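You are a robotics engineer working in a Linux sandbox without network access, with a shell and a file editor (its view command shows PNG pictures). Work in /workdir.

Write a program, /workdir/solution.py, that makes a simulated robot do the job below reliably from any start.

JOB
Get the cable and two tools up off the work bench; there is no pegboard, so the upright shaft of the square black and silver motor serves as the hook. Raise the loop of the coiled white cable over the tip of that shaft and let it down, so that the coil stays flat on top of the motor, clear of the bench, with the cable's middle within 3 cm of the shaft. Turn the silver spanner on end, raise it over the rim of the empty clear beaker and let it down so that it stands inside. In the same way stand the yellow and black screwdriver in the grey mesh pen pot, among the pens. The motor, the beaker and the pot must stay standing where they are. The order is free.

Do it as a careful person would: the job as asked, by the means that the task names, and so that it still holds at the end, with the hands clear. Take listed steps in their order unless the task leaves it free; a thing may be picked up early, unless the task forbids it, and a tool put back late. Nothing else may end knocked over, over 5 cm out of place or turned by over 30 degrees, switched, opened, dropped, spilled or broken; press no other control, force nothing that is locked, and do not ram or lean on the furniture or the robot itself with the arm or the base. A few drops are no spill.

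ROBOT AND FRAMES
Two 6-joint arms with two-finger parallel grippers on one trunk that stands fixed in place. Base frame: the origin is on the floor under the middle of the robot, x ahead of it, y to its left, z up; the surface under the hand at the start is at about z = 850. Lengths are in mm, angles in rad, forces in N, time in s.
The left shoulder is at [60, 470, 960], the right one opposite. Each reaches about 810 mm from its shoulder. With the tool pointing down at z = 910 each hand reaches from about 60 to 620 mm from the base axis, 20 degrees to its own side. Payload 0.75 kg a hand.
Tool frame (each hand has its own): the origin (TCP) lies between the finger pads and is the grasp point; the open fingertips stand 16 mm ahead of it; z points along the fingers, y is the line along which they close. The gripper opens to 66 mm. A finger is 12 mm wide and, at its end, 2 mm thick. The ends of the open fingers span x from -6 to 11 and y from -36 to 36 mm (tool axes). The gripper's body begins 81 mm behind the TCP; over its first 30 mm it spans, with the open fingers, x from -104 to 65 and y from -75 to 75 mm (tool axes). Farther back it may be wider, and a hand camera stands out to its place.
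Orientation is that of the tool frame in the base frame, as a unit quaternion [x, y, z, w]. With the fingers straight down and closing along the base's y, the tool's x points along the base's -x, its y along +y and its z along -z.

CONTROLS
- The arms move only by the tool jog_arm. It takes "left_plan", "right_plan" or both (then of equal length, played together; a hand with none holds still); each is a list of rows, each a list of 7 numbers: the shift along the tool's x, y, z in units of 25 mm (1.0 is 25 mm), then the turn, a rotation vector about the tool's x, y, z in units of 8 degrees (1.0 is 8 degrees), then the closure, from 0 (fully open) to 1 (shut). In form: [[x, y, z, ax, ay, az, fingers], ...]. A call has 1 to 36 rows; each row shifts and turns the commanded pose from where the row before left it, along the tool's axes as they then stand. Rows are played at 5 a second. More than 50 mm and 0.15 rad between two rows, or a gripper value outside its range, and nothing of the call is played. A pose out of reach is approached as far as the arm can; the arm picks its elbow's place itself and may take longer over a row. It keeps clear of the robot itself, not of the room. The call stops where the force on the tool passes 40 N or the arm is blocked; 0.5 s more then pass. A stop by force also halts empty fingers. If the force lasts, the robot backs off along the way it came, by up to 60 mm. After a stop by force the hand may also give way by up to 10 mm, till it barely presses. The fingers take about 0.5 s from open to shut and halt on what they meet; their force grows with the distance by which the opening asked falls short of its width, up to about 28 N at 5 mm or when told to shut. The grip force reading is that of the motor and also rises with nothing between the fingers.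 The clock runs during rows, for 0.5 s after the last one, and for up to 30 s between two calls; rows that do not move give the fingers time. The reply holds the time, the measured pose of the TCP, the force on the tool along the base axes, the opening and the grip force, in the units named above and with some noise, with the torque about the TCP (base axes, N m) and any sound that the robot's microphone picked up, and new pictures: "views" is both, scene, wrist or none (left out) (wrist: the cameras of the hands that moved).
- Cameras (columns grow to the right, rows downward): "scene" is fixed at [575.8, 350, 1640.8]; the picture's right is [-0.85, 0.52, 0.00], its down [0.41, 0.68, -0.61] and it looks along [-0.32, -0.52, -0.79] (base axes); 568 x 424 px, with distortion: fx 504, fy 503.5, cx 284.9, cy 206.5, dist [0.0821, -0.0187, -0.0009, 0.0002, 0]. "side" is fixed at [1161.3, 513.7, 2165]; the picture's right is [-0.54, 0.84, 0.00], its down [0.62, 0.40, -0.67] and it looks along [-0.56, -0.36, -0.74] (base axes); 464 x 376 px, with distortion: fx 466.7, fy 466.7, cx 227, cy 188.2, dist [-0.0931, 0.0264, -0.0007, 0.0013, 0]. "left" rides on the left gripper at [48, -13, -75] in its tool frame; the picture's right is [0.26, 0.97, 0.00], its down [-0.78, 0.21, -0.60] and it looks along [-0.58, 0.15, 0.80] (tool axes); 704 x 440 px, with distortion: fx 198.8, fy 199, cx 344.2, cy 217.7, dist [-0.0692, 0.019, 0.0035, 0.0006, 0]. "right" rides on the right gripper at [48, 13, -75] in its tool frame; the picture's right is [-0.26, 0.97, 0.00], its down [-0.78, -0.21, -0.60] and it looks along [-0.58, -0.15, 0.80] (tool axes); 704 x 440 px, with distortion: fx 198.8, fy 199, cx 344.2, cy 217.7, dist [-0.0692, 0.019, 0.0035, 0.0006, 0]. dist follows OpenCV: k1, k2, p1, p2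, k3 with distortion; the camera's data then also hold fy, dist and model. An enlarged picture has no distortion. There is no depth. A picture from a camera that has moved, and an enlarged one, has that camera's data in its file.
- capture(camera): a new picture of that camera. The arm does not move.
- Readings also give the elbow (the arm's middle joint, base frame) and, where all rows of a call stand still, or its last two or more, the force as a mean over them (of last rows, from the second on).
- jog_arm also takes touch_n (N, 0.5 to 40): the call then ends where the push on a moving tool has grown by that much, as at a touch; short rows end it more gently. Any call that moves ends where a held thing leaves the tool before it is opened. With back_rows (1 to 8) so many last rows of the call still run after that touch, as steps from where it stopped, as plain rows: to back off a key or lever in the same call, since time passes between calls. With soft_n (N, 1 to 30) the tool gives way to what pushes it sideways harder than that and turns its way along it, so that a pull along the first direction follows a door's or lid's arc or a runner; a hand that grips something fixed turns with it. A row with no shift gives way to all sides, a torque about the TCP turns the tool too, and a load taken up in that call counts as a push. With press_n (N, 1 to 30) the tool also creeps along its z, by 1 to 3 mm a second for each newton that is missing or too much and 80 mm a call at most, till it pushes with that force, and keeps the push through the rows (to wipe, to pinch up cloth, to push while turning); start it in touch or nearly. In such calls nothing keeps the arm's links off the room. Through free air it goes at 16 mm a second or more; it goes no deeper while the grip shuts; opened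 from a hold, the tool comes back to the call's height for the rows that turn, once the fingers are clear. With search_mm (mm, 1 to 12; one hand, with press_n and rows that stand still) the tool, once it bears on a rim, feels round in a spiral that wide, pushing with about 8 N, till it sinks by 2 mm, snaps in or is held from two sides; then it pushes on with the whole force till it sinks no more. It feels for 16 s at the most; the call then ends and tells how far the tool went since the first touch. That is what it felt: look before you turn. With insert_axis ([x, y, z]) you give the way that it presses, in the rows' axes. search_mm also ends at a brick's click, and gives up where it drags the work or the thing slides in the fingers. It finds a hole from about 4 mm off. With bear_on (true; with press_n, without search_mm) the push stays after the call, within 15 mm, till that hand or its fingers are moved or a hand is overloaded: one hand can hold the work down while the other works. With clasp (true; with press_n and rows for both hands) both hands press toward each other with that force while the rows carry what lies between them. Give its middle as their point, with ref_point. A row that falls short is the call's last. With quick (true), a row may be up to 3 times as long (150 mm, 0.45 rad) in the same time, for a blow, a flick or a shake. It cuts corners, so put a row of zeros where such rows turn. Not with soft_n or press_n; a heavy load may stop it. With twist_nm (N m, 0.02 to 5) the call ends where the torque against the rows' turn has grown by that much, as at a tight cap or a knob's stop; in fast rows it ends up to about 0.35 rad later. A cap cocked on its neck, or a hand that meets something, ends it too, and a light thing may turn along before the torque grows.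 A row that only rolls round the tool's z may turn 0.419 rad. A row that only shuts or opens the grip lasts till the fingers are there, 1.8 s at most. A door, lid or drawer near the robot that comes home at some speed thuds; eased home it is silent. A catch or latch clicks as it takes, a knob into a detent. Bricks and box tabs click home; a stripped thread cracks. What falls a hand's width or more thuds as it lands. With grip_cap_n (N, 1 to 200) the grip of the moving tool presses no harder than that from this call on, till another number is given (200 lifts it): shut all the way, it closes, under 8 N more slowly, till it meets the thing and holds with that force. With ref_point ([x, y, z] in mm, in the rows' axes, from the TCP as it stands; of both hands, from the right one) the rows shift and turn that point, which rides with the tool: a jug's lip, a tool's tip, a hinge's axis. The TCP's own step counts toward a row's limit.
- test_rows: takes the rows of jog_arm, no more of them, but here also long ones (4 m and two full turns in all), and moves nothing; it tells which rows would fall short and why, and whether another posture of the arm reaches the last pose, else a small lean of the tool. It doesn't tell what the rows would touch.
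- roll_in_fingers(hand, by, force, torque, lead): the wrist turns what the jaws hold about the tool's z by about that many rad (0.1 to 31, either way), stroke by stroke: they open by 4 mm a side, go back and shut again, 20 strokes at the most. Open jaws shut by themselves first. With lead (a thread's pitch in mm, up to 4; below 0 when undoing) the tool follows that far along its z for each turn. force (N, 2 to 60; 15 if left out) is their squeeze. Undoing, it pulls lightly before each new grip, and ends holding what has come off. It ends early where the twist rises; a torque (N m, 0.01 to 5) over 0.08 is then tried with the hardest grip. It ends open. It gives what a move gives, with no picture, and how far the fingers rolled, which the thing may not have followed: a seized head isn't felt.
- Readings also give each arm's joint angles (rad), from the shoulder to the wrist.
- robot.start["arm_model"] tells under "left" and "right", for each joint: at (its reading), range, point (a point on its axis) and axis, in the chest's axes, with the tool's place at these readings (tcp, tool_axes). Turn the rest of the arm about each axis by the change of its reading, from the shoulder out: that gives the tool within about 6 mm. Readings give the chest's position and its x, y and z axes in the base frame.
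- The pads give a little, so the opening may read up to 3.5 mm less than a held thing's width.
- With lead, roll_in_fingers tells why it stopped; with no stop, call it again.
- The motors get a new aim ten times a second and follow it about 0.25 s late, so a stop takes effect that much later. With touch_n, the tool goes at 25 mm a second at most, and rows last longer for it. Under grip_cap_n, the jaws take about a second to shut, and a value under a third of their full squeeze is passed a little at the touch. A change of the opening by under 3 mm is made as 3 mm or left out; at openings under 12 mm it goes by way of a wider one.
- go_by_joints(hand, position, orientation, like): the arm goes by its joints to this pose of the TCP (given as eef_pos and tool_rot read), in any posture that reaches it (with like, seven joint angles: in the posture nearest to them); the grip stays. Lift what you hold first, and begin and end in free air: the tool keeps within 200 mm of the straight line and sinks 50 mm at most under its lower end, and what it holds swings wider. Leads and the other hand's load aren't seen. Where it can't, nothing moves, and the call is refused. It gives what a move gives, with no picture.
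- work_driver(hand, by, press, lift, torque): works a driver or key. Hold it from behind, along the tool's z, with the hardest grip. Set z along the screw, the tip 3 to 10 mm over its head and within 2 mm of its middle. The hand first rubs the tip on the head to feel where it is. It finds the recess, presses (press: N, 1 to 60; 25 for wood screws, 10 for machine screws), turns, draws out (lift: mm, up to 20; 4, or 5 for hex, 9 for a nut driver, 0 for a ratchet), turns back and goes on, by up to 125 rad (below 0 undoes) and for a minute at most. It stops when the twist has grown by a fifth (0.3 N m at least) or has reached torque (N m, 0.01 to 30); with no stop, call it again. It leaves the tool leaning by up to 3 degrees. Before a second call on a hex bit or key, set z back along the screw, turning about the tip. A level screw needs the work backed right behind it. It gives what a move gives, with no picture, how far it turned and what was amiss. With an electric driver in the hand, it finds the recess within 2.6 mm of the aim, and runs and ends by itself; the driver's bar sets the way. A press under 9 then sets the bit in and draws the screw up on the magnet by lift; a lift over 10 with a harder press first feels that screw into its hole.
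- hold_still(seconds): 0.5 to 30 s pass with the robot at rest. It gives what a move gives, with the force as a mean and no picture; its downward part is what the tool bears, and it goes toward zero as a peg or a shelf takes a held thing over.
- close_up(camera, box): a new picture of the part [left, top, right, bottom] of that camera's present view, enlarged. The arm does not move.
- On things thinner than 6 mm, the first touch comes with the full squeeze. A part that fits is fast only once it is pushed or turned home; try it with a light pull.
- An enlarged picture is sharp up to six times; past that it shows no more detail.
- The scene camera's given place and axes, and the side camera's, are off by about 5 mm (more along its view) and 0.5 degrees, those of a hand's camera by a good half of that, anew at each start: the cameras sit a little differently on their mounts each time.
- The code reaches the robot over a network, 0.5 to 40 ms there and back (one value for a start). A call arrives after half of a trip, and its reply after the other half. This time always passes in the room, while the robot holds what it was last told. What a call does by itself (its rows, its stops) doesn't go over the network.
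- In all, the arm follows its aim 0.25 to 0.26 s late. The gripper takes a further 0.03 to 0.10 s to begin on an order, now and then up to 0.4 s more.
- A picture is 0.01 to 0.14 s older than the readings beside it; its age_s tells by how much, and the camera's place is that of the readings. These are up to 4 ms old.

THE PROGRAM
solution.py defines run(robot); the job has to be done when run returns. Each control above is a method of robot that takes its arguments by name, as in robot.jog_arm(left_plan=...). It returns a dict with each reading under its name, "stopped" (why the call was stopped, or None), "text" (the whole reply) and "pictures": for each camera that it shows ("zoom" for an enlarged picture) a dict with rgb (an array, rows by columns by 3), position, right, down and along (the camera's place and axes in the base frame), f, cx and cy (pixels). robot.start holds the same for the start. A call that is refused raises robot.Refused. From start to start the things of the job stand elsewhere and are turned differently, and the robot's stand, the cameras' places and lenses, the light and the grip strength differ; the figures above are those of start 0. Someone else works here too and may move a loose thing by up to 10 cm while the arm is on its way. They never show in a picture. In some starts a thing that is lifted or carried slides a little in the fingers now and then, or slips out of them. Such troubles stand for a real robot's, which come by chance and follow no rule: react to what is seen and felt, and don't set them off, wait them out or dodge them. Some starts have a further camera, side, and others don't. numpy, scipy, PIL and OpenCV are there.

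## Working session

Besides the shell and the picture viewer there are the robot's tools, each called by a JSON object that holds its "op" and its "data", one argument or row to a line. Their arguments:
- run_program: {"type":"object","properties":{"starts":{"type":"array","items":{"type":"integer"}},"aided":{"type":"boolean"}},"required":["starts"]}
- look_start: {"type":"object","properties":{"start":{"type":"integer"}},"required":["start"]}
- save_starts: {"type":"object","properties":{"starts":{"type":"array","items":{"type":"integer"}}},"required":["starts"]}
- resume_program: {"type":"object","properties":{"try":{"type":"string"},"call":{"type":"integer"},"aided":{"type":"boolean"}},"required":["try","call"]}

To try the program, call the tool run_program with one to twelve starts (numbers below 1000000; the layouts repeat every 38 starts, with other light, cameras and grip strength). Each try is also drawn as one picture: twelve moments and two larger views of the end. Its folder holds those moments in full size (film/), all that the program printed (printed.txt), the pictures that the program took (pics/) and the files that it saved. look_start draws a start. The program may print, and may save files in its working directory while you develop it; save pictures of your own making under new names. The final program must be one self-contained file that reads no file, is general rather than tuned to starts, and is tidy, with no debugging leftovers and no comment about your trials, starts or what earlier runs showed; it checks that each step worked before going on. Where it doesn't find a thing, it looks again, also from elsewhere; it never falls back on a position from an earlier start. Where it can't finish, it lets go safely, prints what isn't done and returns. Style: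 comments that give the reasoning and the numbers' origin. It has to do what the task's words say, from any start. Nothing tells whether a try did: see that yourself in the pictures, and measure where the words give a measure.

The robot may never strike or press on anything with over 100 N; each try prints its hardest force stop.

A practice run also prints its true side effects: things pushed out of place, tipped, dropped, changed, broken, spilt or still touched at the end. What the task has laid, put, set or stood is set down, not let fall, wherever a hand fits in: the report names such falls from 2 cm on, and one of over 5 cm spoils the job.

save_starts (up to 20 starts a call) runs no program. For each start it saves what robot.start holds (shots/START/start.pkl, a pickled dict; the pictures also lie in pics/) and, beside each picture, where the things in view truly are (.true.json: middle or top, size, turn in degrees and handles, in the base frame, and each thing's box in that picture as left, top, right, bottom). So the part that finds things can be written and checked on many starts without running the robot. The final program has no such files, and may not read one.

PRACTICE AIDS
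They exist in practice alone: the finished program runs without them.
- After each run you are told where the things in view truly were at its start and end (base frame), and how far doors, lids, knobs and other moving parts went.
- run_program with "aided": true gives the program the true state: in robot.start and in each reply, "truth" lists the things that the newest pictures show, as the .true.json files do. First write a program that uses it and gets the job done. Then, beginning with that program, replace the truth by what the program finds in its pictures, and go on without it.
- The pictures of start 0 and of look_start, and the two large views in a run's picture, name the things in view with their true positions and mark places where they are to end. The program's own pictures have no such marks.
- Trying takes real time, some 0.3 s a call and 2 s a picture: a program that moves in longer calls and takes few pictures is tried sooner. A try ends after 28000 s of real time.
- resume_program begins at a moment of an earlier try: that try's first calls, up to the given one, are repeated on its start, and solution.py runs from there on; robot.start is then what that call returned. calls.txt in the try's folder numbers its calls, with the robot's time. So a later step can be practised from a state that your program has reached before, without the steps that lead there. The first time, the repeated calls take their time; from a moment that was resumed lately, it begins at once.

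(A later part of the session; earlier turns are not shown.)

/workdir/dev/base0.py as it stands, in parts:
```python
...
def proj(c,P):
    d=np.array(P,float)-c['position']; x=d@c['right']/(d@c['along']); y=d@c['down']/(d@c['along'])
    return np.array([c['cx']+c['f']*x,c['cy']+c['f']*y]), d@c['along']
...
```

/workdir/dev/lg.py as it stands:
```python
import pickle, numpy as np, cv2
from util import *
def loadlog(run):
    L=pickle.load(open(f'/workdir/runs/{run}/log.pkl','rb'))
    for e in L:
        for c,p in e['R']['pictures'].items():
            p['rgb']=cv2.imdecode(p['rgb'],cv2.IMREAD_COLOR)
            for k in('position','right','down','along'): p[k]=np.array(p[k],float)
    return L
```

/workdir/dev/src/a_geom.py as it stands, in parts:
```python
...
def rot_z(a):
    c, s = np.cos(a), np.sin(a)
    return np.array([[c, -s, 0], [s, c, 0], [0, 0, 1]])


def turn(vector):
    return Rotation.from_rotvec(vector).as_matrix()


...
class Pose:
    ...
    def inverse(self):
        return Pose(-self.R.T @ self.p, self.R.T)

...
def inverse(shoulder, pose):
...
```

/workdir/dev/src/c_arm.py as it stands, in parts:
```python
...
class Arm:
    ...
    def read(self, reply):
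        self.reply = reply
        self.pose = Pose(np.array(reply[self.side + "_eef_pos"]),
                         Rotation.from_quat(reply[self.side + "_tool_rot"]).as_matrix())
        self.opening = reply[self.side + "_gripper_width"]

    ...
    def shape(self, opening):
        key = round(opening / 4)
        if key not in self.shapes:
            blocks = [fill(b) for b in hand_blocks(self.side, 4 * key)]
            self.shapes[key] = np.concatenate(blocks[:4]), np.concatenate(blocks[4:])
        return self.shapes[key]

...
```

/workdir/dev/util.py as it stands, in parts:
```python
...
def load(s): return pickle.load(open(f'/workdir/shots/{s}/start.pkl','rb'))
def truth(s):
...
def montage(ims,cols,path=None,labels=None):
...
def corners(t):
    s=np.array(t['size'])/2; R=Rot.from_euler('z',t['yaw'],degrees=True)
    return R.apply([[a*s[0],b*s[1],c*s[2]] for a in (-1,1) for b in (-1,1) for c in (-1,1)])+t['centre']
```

View /workdir/tmp/a.png

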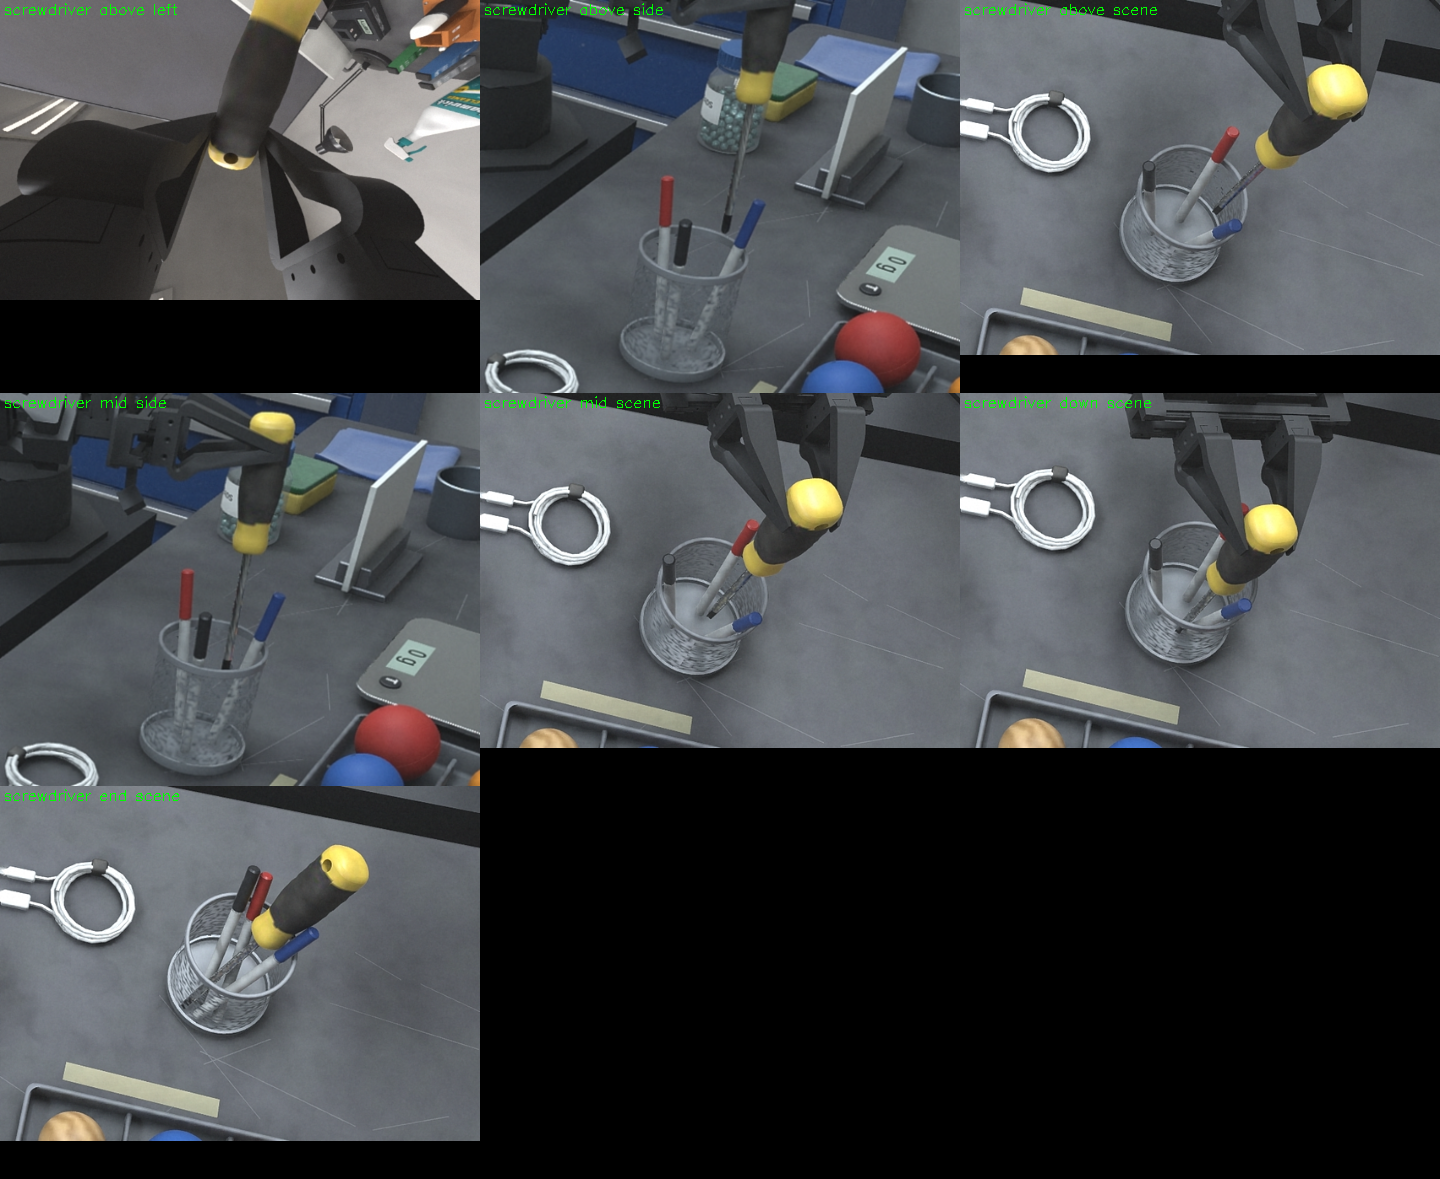

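```bash
cd /workdir/dev; cat > geo.py <<'E'
exec(open('/workdir/dev/src/a_geom.py').read())
E
python3 - <<'E'
from lg import *
from geo import *
np.set_printoptions(suppress=True,precision=1,linewidth=200)
L=loadlog('005_start7')
for e in L[-8:]:
    print(e['n'],e['name'],[(t['centre'],t['yaw'],t['tilt']) for t in e['R'].get('truth',[]) if t['name'] in('ballpoint pen',) and 'centre' in t])
import matplotlib
E
python3 - <<'E'
import sys; sys.path.insert(0,'/workdir/dev')
from lg import *
from geo import *
np.set_printoptions(suppress=True,precision=1,linewidth=200)
for run in ('005_start14',):
  L=loadlog(run); S=L[0]['R']
  for side in('left',):
    sh=np.array(S['chest position'])+S['arm_model'][side]['point'][1]
    P=lambda R:Pose(np.array(R[side+'_eef_pos']),Rotation.from_quat(R[side+'_tool_rot']).as_matrix())
    aim=P(S); qm0=inverse(sh,aim)
    for e in L[1:]:
        if e['name']!='jog_arm' or side+'_plan' not in e['kw']: continue
        qc0=inverse(sh,aim)
        for r in e['kw'][side+'_plan']:
            aim=aim@Pose(25*np.array(r[:3]),turn(np.radians(8)*np.array(r[3:6])))
        m=P(e['R'])
        if e['R']['stopped']: aim=m
        qc=inverse(sh,aim); qm=inverse(sh,m)
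        print(e['n'],'%-18s'%e['tag'],'dcmd',np.round(1000*(qc-qc0)).astype(int),'moved',np.round(1000*(qm-qm0)).astype(int),'lag',np.round(1000*(qc-qm)).astype(int),'STOP' if e['R']['stopped'] else '')
        qm0=qm
E
```

```text
121 jog_arm [([389.0, 185.0, 924.0], -144.0, 10), ([438.0, 191.0, 924.0], -145.0, 10), ([418.0, 146.0, 924.0], -145.0, 10)]
122 close_up [([389.0, 185.0, 924.0], -144.0, 10), ([438.0, 191.0, 924.0], -145.0, 10), ([418.0, 146.0, 924.0], -145.0, 10)]
123 jog_arm [([437.0, 191.0, 924.0], -147.0, 10), ([392.0, 170.0, 922.0], -131.0, 19), ([417.0, 146.0, 924.0], -145.0, 10)]
124 hold_still [([437.0, 191.0, 924.0], -147.0, 10), ([392.0, 170.0, 922.0], -131.0, 19), ([417.0, 146.0, 924.0], -145.0, 10)]
125 jog_arm [([437.0, 191.0, 924.0], -147.0, 10), ([392.0, 170.0, 922.0], -131.0, 19), ([417.0, 146.0, 924.0], -145.0, 10)]
126 jog_arm [([392.0, 171.0, 921.0], -135.0, 20), ([418.0, 146.0, 924.0], -143.0, 10), ([436.0, 192.0, 924.0], -145.0, 10)]
127 jog_arm [([389.0, 177.0, 915.0], -161.0, 33), ([384.0, 165.0, 917.0], -157.0, 29), ([408.0, 188.0, 917.0], -179.0, 30)]
128 close_up [([389.0, 177.0, 915.0], -161.0, 33), ([384.0, 165.0, 917.0], -157.0, 29), ([408.0, 188.0, 917.0], -179.0, 30)]
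1 None               dcmd [  24 -579  368    1  201  722] moved [  30 -573  368   -3  193  722] lag [-6 -6  0  3  9  1] 
7 cable before       dcmd [-318  624 -169 -319 -751  842] moved [-323  608 -162 -308 -740  838] lag [ 0 10 -7 -8 -2  4] 
9 cable top          dcmd [   0   90  141  -64 -216  101] moved [  -1   92  123  -56 -212   94] lag [  1   8  11 -16  -6  11] 
10 cable top          dcmd [ 1 -2 20 -7 -6  5] moved [  1  -1  20 -13  -8  12] lag [  1   7  11 -11  -4   4] 
12 cable hover        dcmd [  0  54  46 -33 -92  49] moved [  0  49  50 -35 -94  52] lag [ 2 11  7 -9 -3  1] 
14 cable low          dcmd [ -2  22  14 -11 -45  21] moved [ -1  34  21 -20 -48  22] lag [0 0 0 0 0 0] STOP
15 cable low          dcmd [0 0 0 0 0 0] moved [ 0  1 -2  5  9 -4] lag [ 0 -1  2 -5 -9  4] 
17 cable shut         dcmd [   1 -165 -219  114  350 -176] moved [  -1 -136 -215  114  347 -178] lag [  1 -29  -2  -6  -6   5] 
20 cable lifted       dcmd [ 298  522 -772  213  149 -585] moved [ 300  497 -788  200  164 -579] lag [ -1  -5  13   7 -21  -1] 
21 cable lifted       dcmd [ -1  -4  13   7 -21  -1] moved [  1  -2   5  10 -17  -3] lag [ -3  -7  22   4 -24   2] 
22 cable lifted       dcmd [-2 -2  8 -3 -3  3] moved [-1  2 15  0 -9 -1] lag [ -3 -11  15   1 -18   5] 
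23 cable lifted       dcmd [ 0 -5 -6 -3  6  4] moved [-2  0 -1  2  3  1] lag [ -2 -16   9  -4 -16   8] 
24 cable lifted       dcmd [ 1 -4 -6 -5  2  2] moved [  0  -1  -4 -13   3   7] lag [  0 -19   7   4 -17   3] 
25 cable lifted       dcmd [ 1 -3 -2  8 -1 -5] moved [  0   1 -16   7   7  -6] lag [  1 -23  21   5 -24   3] 
26 cable lifted       dcmd [ 1 -5 14  1 -7  1] moved [ 2 -1  9  0 -8  0] lag [  0 -26  25   6 -24   4] 
30 cable above        dcmd [0 0 0 0 0 0] moved [ 0 -1  5 -1 -2  1] lag [  0 -26  20   7 -22   3] 
31 cable above        dcmd [ -28   63 -132   17   65  -35] moved [ -21   38 -112   14   53  -30] lag [ -7  -1   1  10 -10  -2] 
32 cable above        dcmd [ -7  28 -25   2  15  -5] moved [ -8  34 -39   9  23  -5] lag [ -5  -7  15   4 -18  -1] 
33 cable above        dcmd [   2  -14  120  -10 -105   10] moved [  0   8 104  -3 -91   5] lag [ -3 -29  31  -3 -32   4] 
34 cable above        dcmd [  2 -23  16  -7 -14   6] moved [ -1  -4  14  -1 -16   1] lag [  0 -48  33 -10 -30   9] 
35 cable above        dcmd [  3 -18   1  -6   2   4] moved [  3  -9   1 -11   6   3] lag [  1 -57  33  -5 -33  10] 
36 cable above        dcmd [  0  57 -34   5  36 -11] moved [ 1  0 -1  0  3  0] lag [0 0 0 0 0 0] STOP
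38 cable down         dcmd [0 0 0 0 0 0] moved [  0  -1  10   0 -11   2] lag [  0   1 -10   0  11  -2] 
40 cable down         dcmd [0 0 0 0 0 0] moved [ 0  2 -3  0  3 -1] lag [ 0  0 -8  0  8 -1] 
41 cable down         dcmd [   0   28 -202    6  174  -18] moved [  -1   -3 -173    7  154  -16] lag [  1  31 -37  -1  27  -3] 
42 cable down         dcmd [   47 -1243  1175    98   462  -212] moved [   53 -1227  1152    92   470  -209] lag [ -5  15 -14   6  20  -6] 
82 screwdriver before dcmd [-251  574 -178    0 -396  533] moved [-255  574 -182    6 -382  520] lag [ -1  15 -10   0   5   6] 
84 screwdriver top    dcmd [  -1   81  157    0 -228    6] moved [  -3   81  146   -1 -231    9] lag [ 1 15  2  1  8  4] 
85 screwdriver top    dcmd [ 2  0 14  1  1 -2] moved [ 0  0 12  0 -3  0] lag [ 3 14  3  3 12  2] 
86 screwdriver top    dcmd [ 2 -1  1  1  4 -2] moved [2 1 3 1 2 1] lag [ 4 13  1  3 13 -2] 
88 screwdriver hover  dcmd [   1   48   54    1 -104   -4] moved [  4  48  46   0 -94   1] lag [ 0 13  9  4  3 -7] 
89 screwdriver hover  dcmd [ -3  -1  10   0 -11  -5] moved [ 0  1 11 -1 -9 -5] lag [-4 11  8  5  1 -6] 
90 screwdriver hover  dcmd [-4 -3 -1  1 -2  0] moved [-7  0  3  6 -8 -8] lag [0 8 4 1 6 3] 
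91 screwdriver hover  dcmd [ 3 -2 -4 -4  5  9] moved [-1  0  0  2  3  3] lag [ 4  6  1 -6  9  9] 
92 screwdriver hover  dcmd [ 4 -3 -3 -6  3  6] moved [  4   0   0 -10   3  12] lag [ 4  3 -2 -2  9  3] 
93 screwdriver hover  dcmd [ 0 -2 -3  4  0 -6] moved [ 2 -1 -9  1  5  1] lag [ 2  1  3  1  3 -4] 
95 screwdriver low    dcmd [ -1   4  -1  -2 -16   5] moved [  1   6   2  -1 -13   1] lag [0 0 0 0 0 0] STOP
96 screwdriver low    dcmd [0 0 0 0 0 0] moved [  3 -11  -6   2   9   0] lag [-3 11  6 -2 -9  0] 
98 screwdriver shut   dcmd [  -6 -117 -209    2  337   -8] moved [ -11  -89 -194    4  326  -13] lag [  2 -18  -9  -3   1   6] 
101 screwdriver lifted dcmd [  881  -155   374 -1576    96  1590] moved [  888  -189   360 -1578    99  1585] lag [-5 15  5 -1 -2 10] 
102 screwdriver lifted dcmd [-5 16  4 -1 -2 10] moved [-1 14  3 -4 -3 12] lag [-10  18   6   1  -1   8] 
103 screwdriver lifted dcmd [-5  2  1  2  1 -2] moved [-4  4  1  1  3 -6] lag [-11  16   6   3  -4  13] 
107 screwdriver above  dcmd [0 0 0 0 0 0] moved [ 0  1 -1  1  2  3] lag [-11  14   7   2  -5  10] 
108 screwdriver above  dcmd [ -127   546 -1171    72  -117  -629] moved [ -128   549 -1158    70  -119  -626] lag [-10  11  -7   3  -3   7] 
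109 screwdriver above  dcmd [ -3   7 -22   2  -3  -1] moved [ -3   6 -17   0  -4  -2] lag [-10  12 -11   6  -3   8] 
110 screwdriver above  dcmd [  0 -31 227 -37  -9 205] moved [  0   9 205 -31  -3 197] lag [-10 -28  11  -1  -9  16] 
111 screwdriver above  dcmd [  0 -38  18  -5  -5   5] moved [  0 -35  24  -3  -8  13] lag [-11 -30   6  -2  -6   9] 
112 screwdriver above  dcmd [ 0 -4 -3 -2  4 -6] moved [ 0 -4  1 -1  0 -5] lag [-10 -30   2  -3  -2   7] 
115 screwdriver mid    dcmd [  1  10 157 -35   3 173] moved [ -1  -4 152 -34   1 167] lag [ -9 -17   7  -3   0  13] 
116 screwdriver mid    dcmd [ 2 19 -4  1  1  2] moved [ 0  1 10 -4  1 14] lag [-7  1 -7  2  1  1] 
117 screwdriver mid    dcmd [  1  18 -15   5   0 -12] moved [ 0  4 -5  0  0 -9] lag [ -6  15 -17   7   1  -2] 
118 screwdriver mid    dcmd [  1  14 -10   5   0  -4] moved [ 0 15 -8  5 -1 -1] lag [ -5  15 -19   7   3  -5] 
119 screwdriver mid    dcmd [ 6 -9 14 -3 -1  4] moved [ 0  6 -4  4  2 -1] lag [0 0 0 0 0 0] STOP
121 screwdriver down   dcmd [0 0 0 0 0 0] moved [  0  -1  -5   0  -1 -12] lag [ 0  1  5  0  1 12] 
123 screwdriver down   dcmd [0 0 0 0 0 0] moved [ 0  0 -1  0  0 -1] lag [ 0  0  6  0  1 13] 
124 screwdriver down   dcmd [ 89 -34   4  15  88 -30] moved [ 89   0  -3  12  88 -33] lag [  1 -34  13   3   1  16] 
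125 screwdriver down   dcmd [ -586  -940   588  1558   350 -1839] moved [ -581  -957   579  1559   357 -1817] lag [ -4 -17  22   3  -6  -6] Traceback (most recent call last):
  File "<stdin>", line 7, in <module>
ModuleNotFoundError: No module named 'matplotlib'
```

```bash
cd /workdir/dev; python3 - <<'E'
from lg import *
L=loadlog('005_start14')
ims=[];lab=[]
for e in L:
    if e['tag'] and e['name']=='capture' and e['kw']['camera'] in('left','right') and e['tag'].split()[0] in('cable','spanner'):
        for c,p in e['R']['pictures'].items():
            ims.append(cv2.resize(p['rgb'],(528,330),interpolation=cv2.INTER_AREA)); lab.append(e['tag']+' '+e['kw'].get('camera'))
montage(ims,3,'/workdir/tmp/a.png',lab)
ims=[];lab=[]
for e in L:
    if e['tag'] and e['name']=='close_up' and e['tag'].split()[0] in('cable','spanner'):
        for c,p in e['R']['pictures'].items():
            ims.append(cv2.resize(p['rgb'],(400,int(400*p['rgb'].shape[0]/p['rgb'].shape[1])),interpolation=cv2.INTER_AREA)); lab.append(e['tag']+' '+e['kw'].get('camera'))
montage(ims,4,'/workdir/tmp/b.png',lab)
E
```

```text
(no output)
```

View /workdir/tmp/a.png

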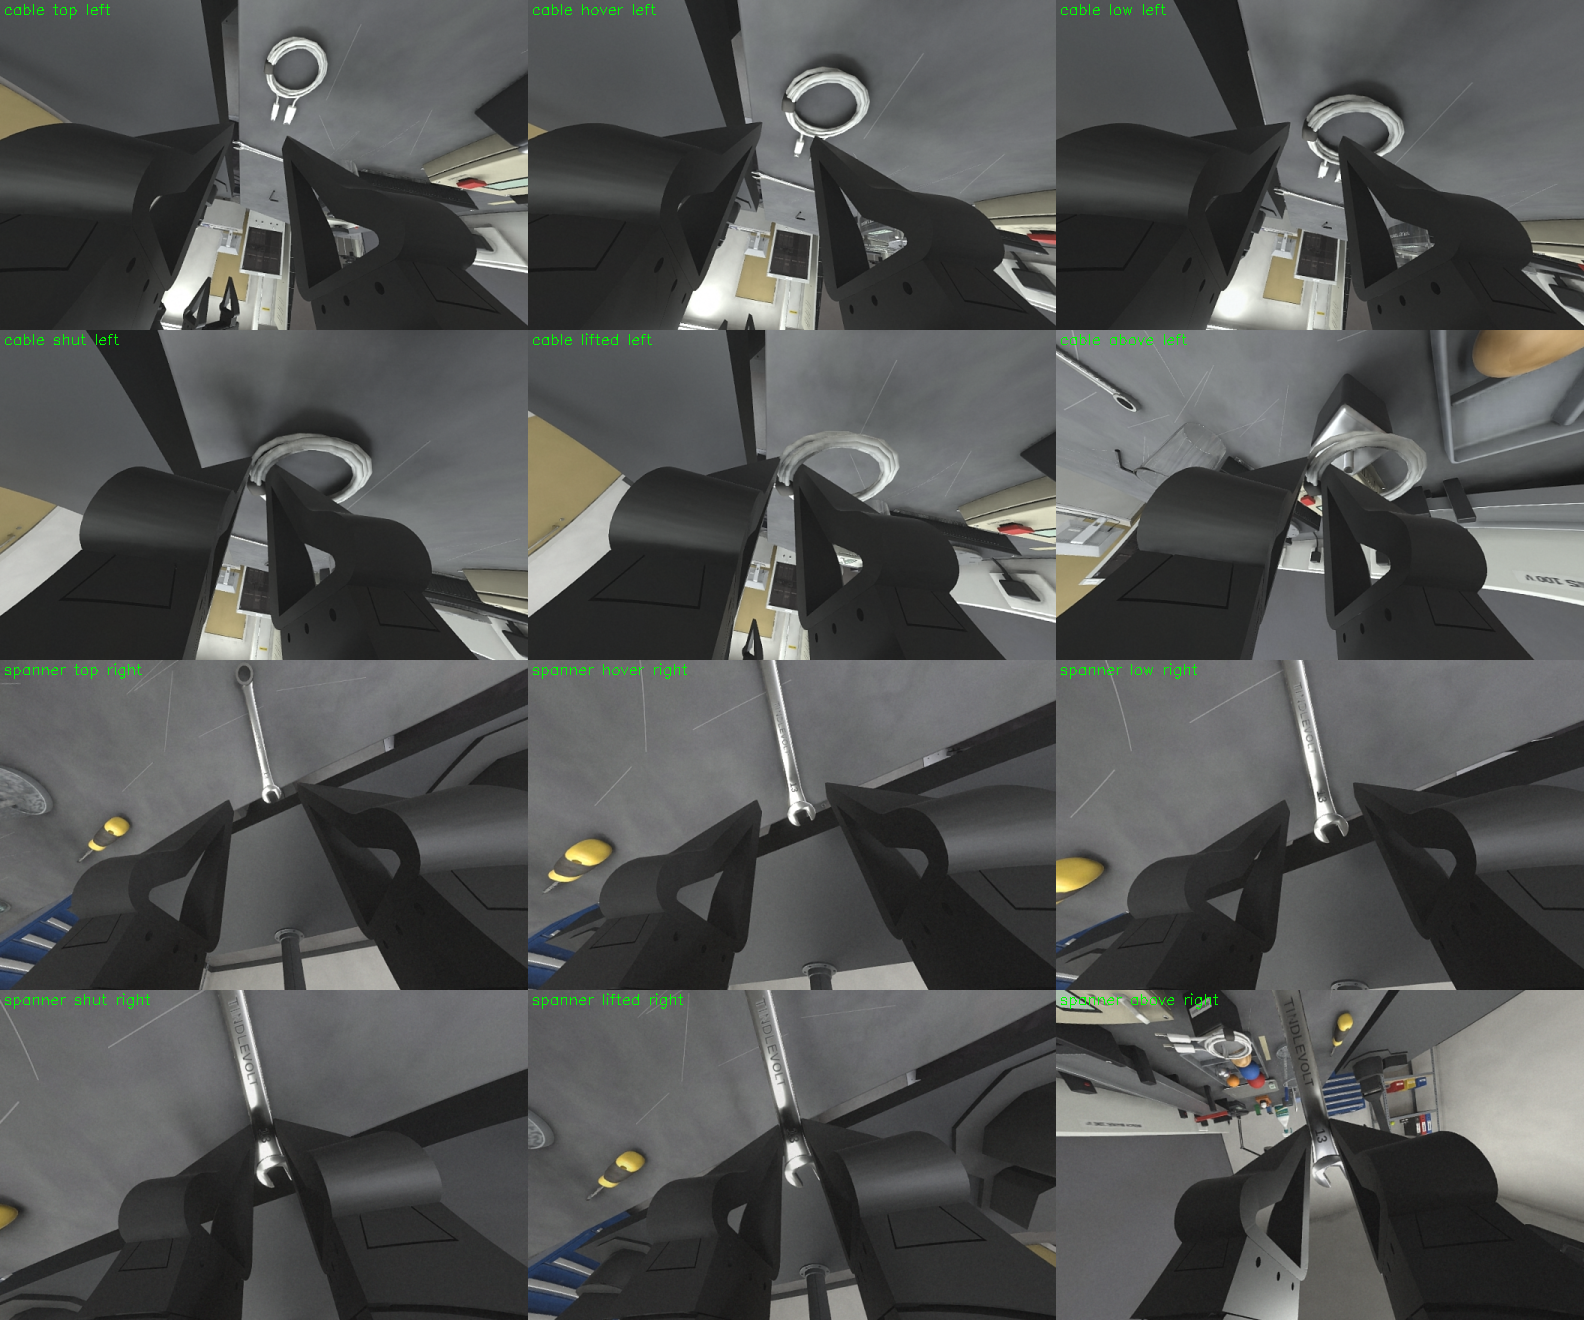

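View /workdir/tmp/b.png

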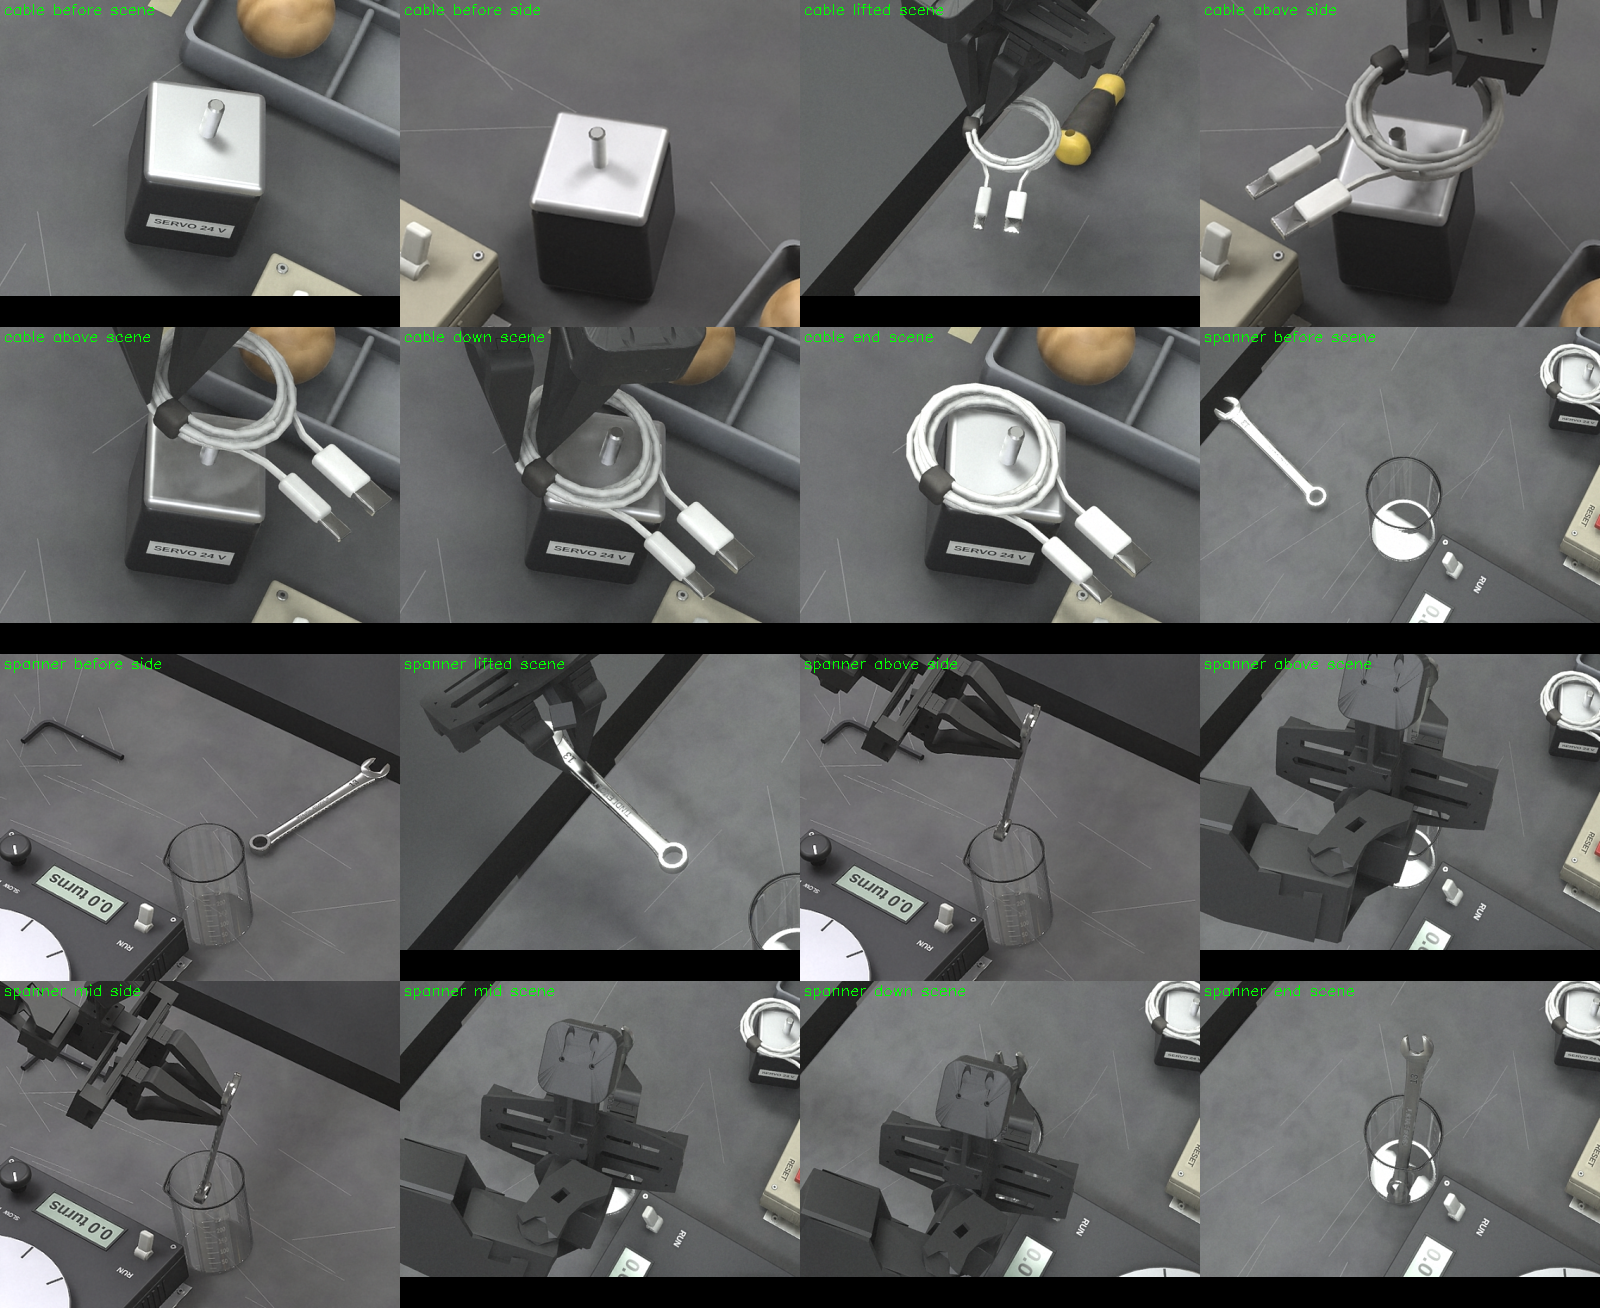

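```bash
cd /workdir/dev; python3 - <<'E'
from util import *
ims=[];lab=[]
for s in (1,2,4,6,9,12,17,22,28):
    c=load(s)['pictures']['scene']; ims.append(c['rgb']); lab.append(str(s))
print([i.shape for i in ims])
print(set(load(s)['pictures']['scene']['rgb'].shape for s in range(40)), set(load(s)['pictures']['side']['rgb'].shape for s in range(40)), set(load(s)['pictures']['left']['rgb'].shape for s in range(40)))
montage(ims,3,'/workdir/tmp/a.png',lab)
for s in range(0,40,3):
    P=load(s)['pictures']; print(s,[ (np.round(P[c]['position']).astype(int).tolist(),round(P[c]['f'])) for c in('scene','side')])
print({k:v for k,v in load(0)['pictures']['left'].items() if k!='rgb'})
E
```

```text
[(424, 568, 3), (424, 568, 3), (424, 568, 3), (424, 568, 3), (424, 568, 3), (424, 568, 3), (424, 568, 3), (424, 568, 3), (424, 568, 3)]
{(424, 568, 3)} {(376, 464, 3)} {(440, 704, 3)}
0 [([576, 350, 1641], 504), ([1161, 514, 2165], 467)]
3 [([1128, -410, 1797], 574), ([609, 663, 1579], 372)]
6 [([815, -342, 1541], 508), ([724, 822, 1753], 467)]
9 [([483, 504, 1627], 443), ([1038, -348, 1903], 467)]
12 [([816, -396, 1537], 516), ([-169, -372, 1696], 467)]
15 [([1028, -473, 1898], 574), ([892, 97, 1634], 412)]
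18 [([756, -70, 1701], 574), ([-208, -579, 1985], 467)]
21 [([1003, 208, 2008], 574), ([960, -391, 1568], 412)]
24 [([702, 320, 1637], 466), ([724, -337, 1637], 377)]
27 [([756, 381, 1617], 488), ([754, -471, 1617], 371)]
30 [([754, 299, 1565], 506), ([866, -1201, 2063], 467)]
33 [([797, 336, 1533], 547), ([-285, -464, 1533], 467)]
36 [([774, 376, 1553], 574), ([1458, 272, 2014], 467)]
39 [([695, -597, 1610], 422), ([818, 86, 1664], 386)]
{'position': array([ 233.3,   55.1, 1131.3]), 'right': array([-0.2554,  0.9668,  0.0129]), 'down': array([0.7787, 0.1978, 0.5954]), 'along': array([ 0.5731,  0.1621, -0.8033]), 'f': 198.8, 'cx': 344.2, 'cy': 217.7, 'fy': 199.0, 'dist': array([-0.0692,  0.019 ,  0.0035,  0.0006,  0.    ]), 'model': 'radial', 'age_s': 0.097}
```

View /workdir/tmp/a.png

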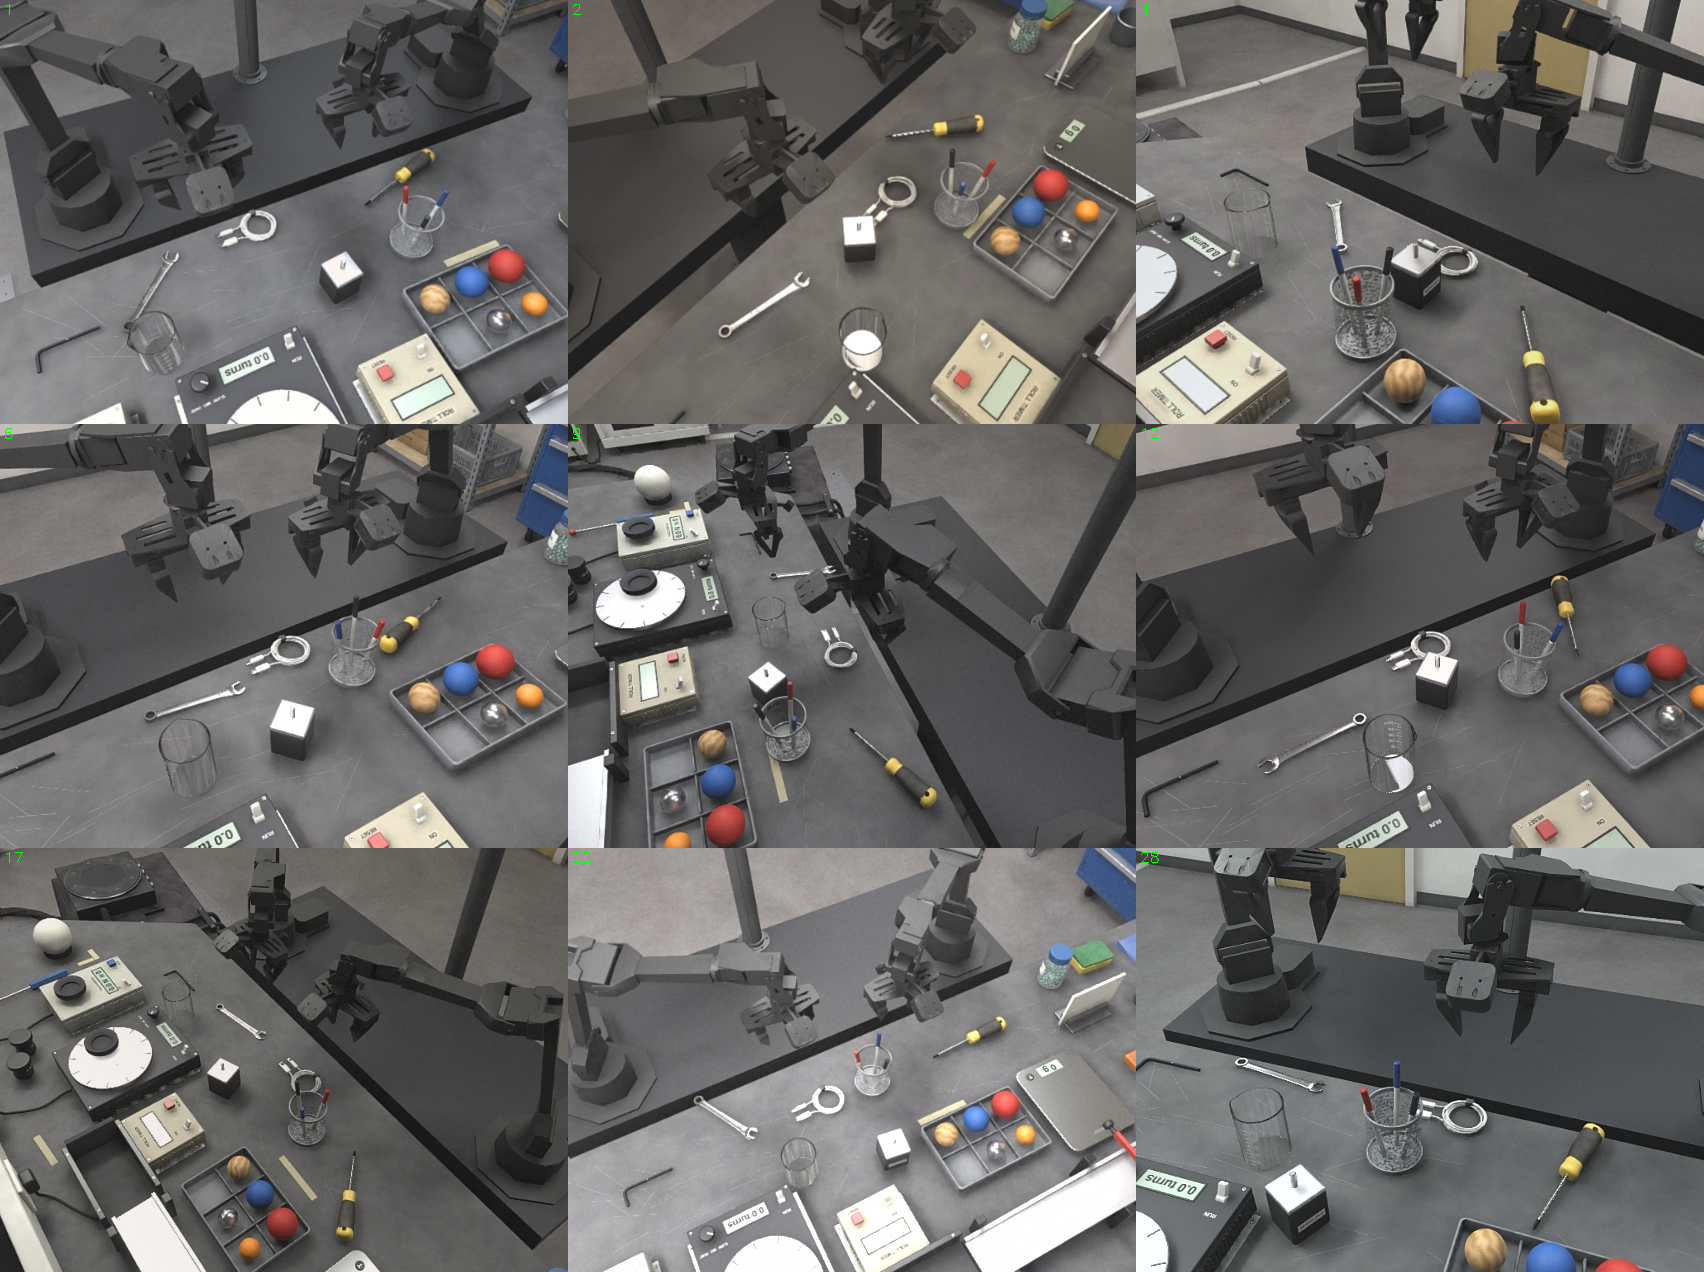

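```bash
cd /workdir/dev; python3 - <<'E'
from lg import *
from geo import *
def rect(c,P,yaw,z,hx,hy,step=0.2):
    x,y=np.meshgrid(np.arange(-hx,hx,step),np.arange(hy,-hy,-step))
    pts=np.stack([x,y,0*x],-1)@rot_z(yaw).T+np.array([P[0],P[1],z])
    uv=proj(c,pts).astype(np.float32); im=cv2.remap(c['rgb'],uv[...,0],uv[...,1],cv2.INTER_CUBIC)
    for gx in np.arange(-int(hx/10)*10,hx,10):
        for gy in np.arange(-int(hy/10)*10,hy,10): cv2.circle(im,(int((gx+hx)/step),int((hy-gy)/step)),2 if gx and gy else 3,(255,0,0) if gx and gy else (0,255,0),-1)
    return im
def find(L,tag,cam,name): return [list(e['R']['pictures'].values())[0] for e in L if e['tag']==tag and e['kw'].get('camera')==cam and e['name']==name][0]
L=loadlog('005_start14'); L7=loadlog('005_start7')
ims=[]
ims.append(rect(find(L,'spanner before','side','close_up'),(291,-158),np.radians(166+180),855,110,30))
ims.append(rect(find(L,'spanner before','scene','close_up'),(291,-158),np.radians(166+180),855,110,30))
ims.append(rect(find(L,'cable lifted','scene','close_up'),(289,219),np.radians(95),865,110,30))
a=np.vstack(ims)
b=np.hstack([rect(find(L7,'screwdriver down','scene','close_up'),(349,42+21.5),np.radians(-90),857,70,45,0.25)[:,:550],rect(find(L,'cable end','scene','close_up'),(558-21.5*np.cos(np.radians(21)),47+21.5*np.sin(np.radians(21))),np.radians(-21),927,90,45,0.25)[:,170:]])
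cv2.imwrite('/workdir/tmp/a.png',np.vstack([a,b[:,:1100]])[:,:,::-1])
E
```

```text
(no output)
```

View /workdir/tmp/a.png

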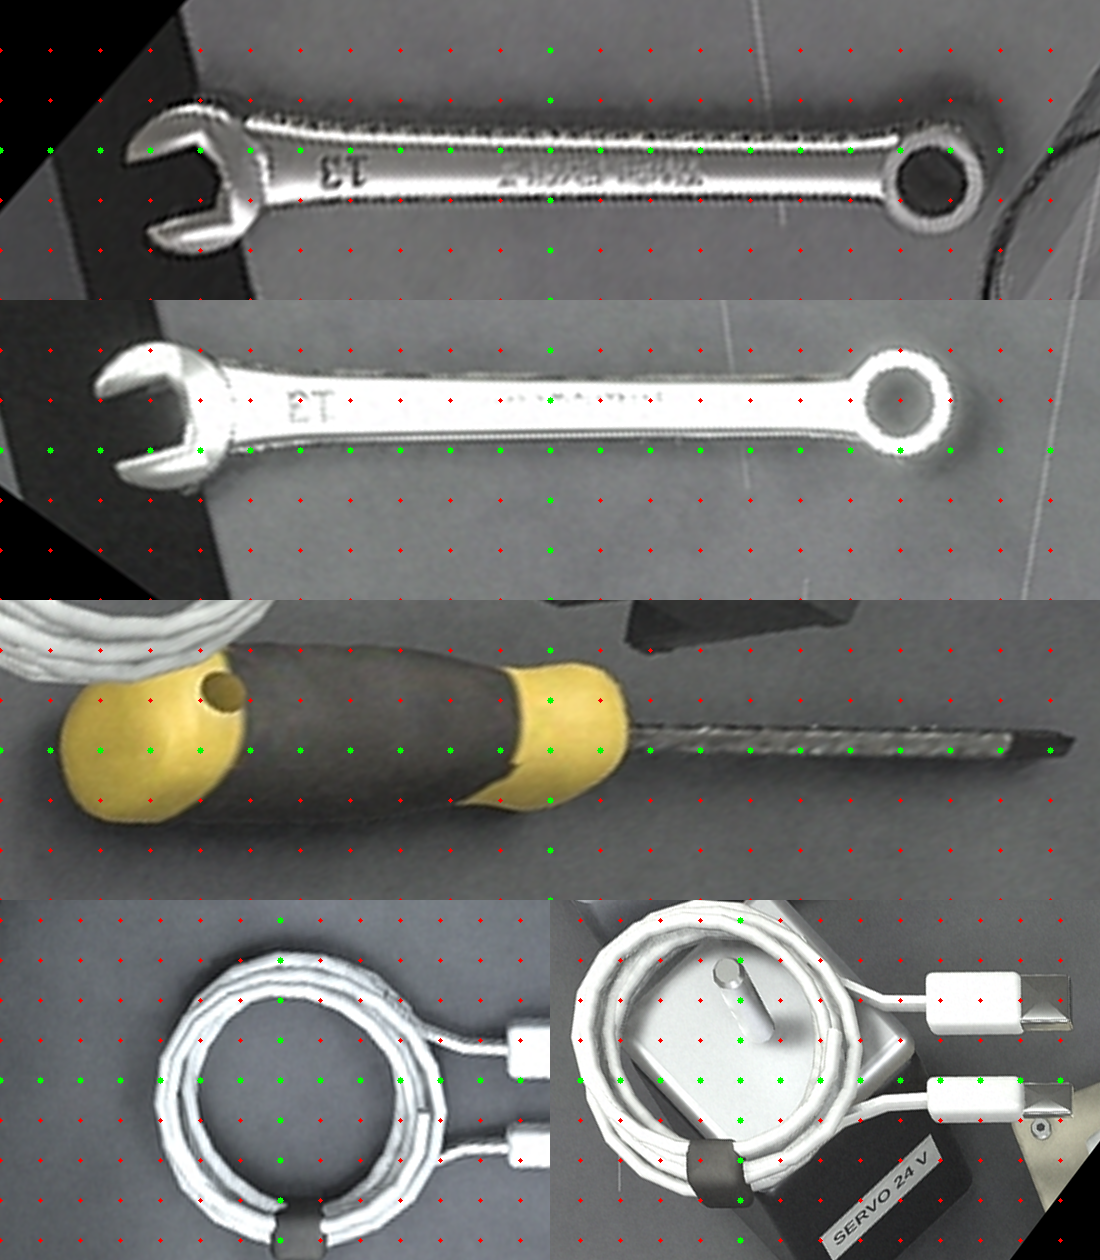

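```bash
cd /workdir/dev; cat plantest.py | head -30; python3 - <<'E'
from util import *
N={'coiled cable':'cable','servo motor':'motor','spanner':'spanner','cross screwdriver':'screwdriver','lab beaker':'beaker','pen pot':'pot'}
for s in range(40):
    T=truth(s); P=load(s)['pictures']; out=[]
    for k,n in N.items():
        if k not in T: out.append(n+':none'); continue
        pts=corners(T[k])
        if n in('beaker','pot','motor'): pts=np.vstack([pts,np.array(T[k]['centre'])+[0,0,100]])
        for cam in('scene','side'):
            uv=proj(P[cam],pts); h,w=P[cam]['rgb'].shape[:2]
            m=min(uv.min(),(np.array([w,h])-uv).min())
            if m<0: out.append('%s/%s %d'%(n,cam,m))
    c=P['scene']; el=[round(np.degrees(np.arctan2(c['position'][2]-950,np.linalg.norm(c['position'][:2]-np.array(T[k]['centre'][:2]))))) for k in('lab beaker','pen pot') if k in T]
    print(s,el,out)
E
```

```text
import time,sys
from util import *
G={}
exec(''.join(open(f'src/{f}.py').read() for f in ('a_geom','c_arm','d_plan')),G) if 0 else None
import types
m=types.ModuleType('m'); sys.modules['m']=m; exec(''.join(open(f'src/{f}.py').read() for f in ('a_geom','c_arm','d_plan')),m.__dict__)
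from m import *
def things_of(T):
    th={}
    def P(n,z,off=0,dy=0):
        t=T[n]; y=np.radians(t['yaw']); return lying(t['centre'][0]+off*np.cos(y),t['centre'][1]+off*np.sin(y),z,y+dy)
    th['cable']=P('coiled cable',856,-21.5); th['motor']=P('servo motor',850); th['spanner']=P('spanner',854,0,np.pi); th['screwdriver']=P('cross screwdriver',865)
    if 'lab beaker' in T: th['beaker']=P('lab beaker',850,2)
    th['pot']=P('pen pot',850); pen=np.array(list(T['pens'])[0]); th['pot'].R=rot_z(bearing(pen-th['pot'].p))
    return th
if __name__=='__main__':
  for s in (map(int,sys.argv[1:]) if sys.argv[1:] else range(38)):
    th=things_of(truth(s)); rb=types.SimpleNamespace(start=load(s)); arms=[Arm(rb,'left'),Arm(rb,'right')]
    for a in arms: a.pose=a.aim=a.parked
    out=[]
    for n in TARGET:
        if TARGET[n] not in th: continue
        t0=time.time(); c,arm,grip=best_grasp(th,arms,n)
        if arm is None: out.append(n+' NONE'); continue
        tool=th[n]@grip; room=Room(th,arms,arm,[n]); pl=best_placing(room,n,grip.inverse(),th[TARGET[n]],tool)
        try:
            top=raised(arm,tool,130); w0=room.way(arm.pose,top,GRIP_OPENING[n]); w=room.way(top,pl.above,HELD_WIDTH[n],(n,grip.inverse())); zz=max(p.p[2] for p in w)
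        except Setback as e: zz=-1
        out.append('%s %s c%.1f lean%3d/%3d gap%2d/%2d up%3d z%4d %.0fs'%(n[:3],arm.side[0],c,np.degrees(np.arcsin(tool.R[2,0])),np.degrees(np.arcsin(tool.R[2,1])),room.gap(tool,GRIP_OPENING[n]),room.gap(pl.down,HELD_WIDTH[n]+16),top.p[2]-tool.p[2],zz,time.time()-t0))
    print(s,' | '.join(out))
0 [53, 68] []
1 [63, 51] []
2 [71, 53] []
3 [48, 41] []
4 [30, 40] ['screwdriver/scene -13']
5 [59, 46] []
6 [55, 44] []
7 [61, 66] []
8 [62, 40] []
9 [44, 58] []
10 [55, 65] []
11 [31, 41] ['screwdriver/scene -6']
12 [55, 44] []
13 [70, 51] []
14 [66, 45] []
15 [56, 54] []
16 [40, 50] []
17 [42, 54] []
18 [61, 66] []
19 [47, 63] []
20 [53, 50] []
21 [51, 60] []
22 [66, 57] []
23 [34, 50] []
24 [45, 57] []
25 [47, 55] []
26 [35, 50] []
27 [42, 64] []
28 [41, 43] []
29 [42, 58] []
30 [37, 53] []
31 [38, 44] []
32 [58, 53] []
33 [38, 52] []
34 [54] ['beaker:none']
35 [66, 57] []
36 [40, 51] []
37 [35, 53] []
38 [43, 47] []
39 [65, 42] []
```

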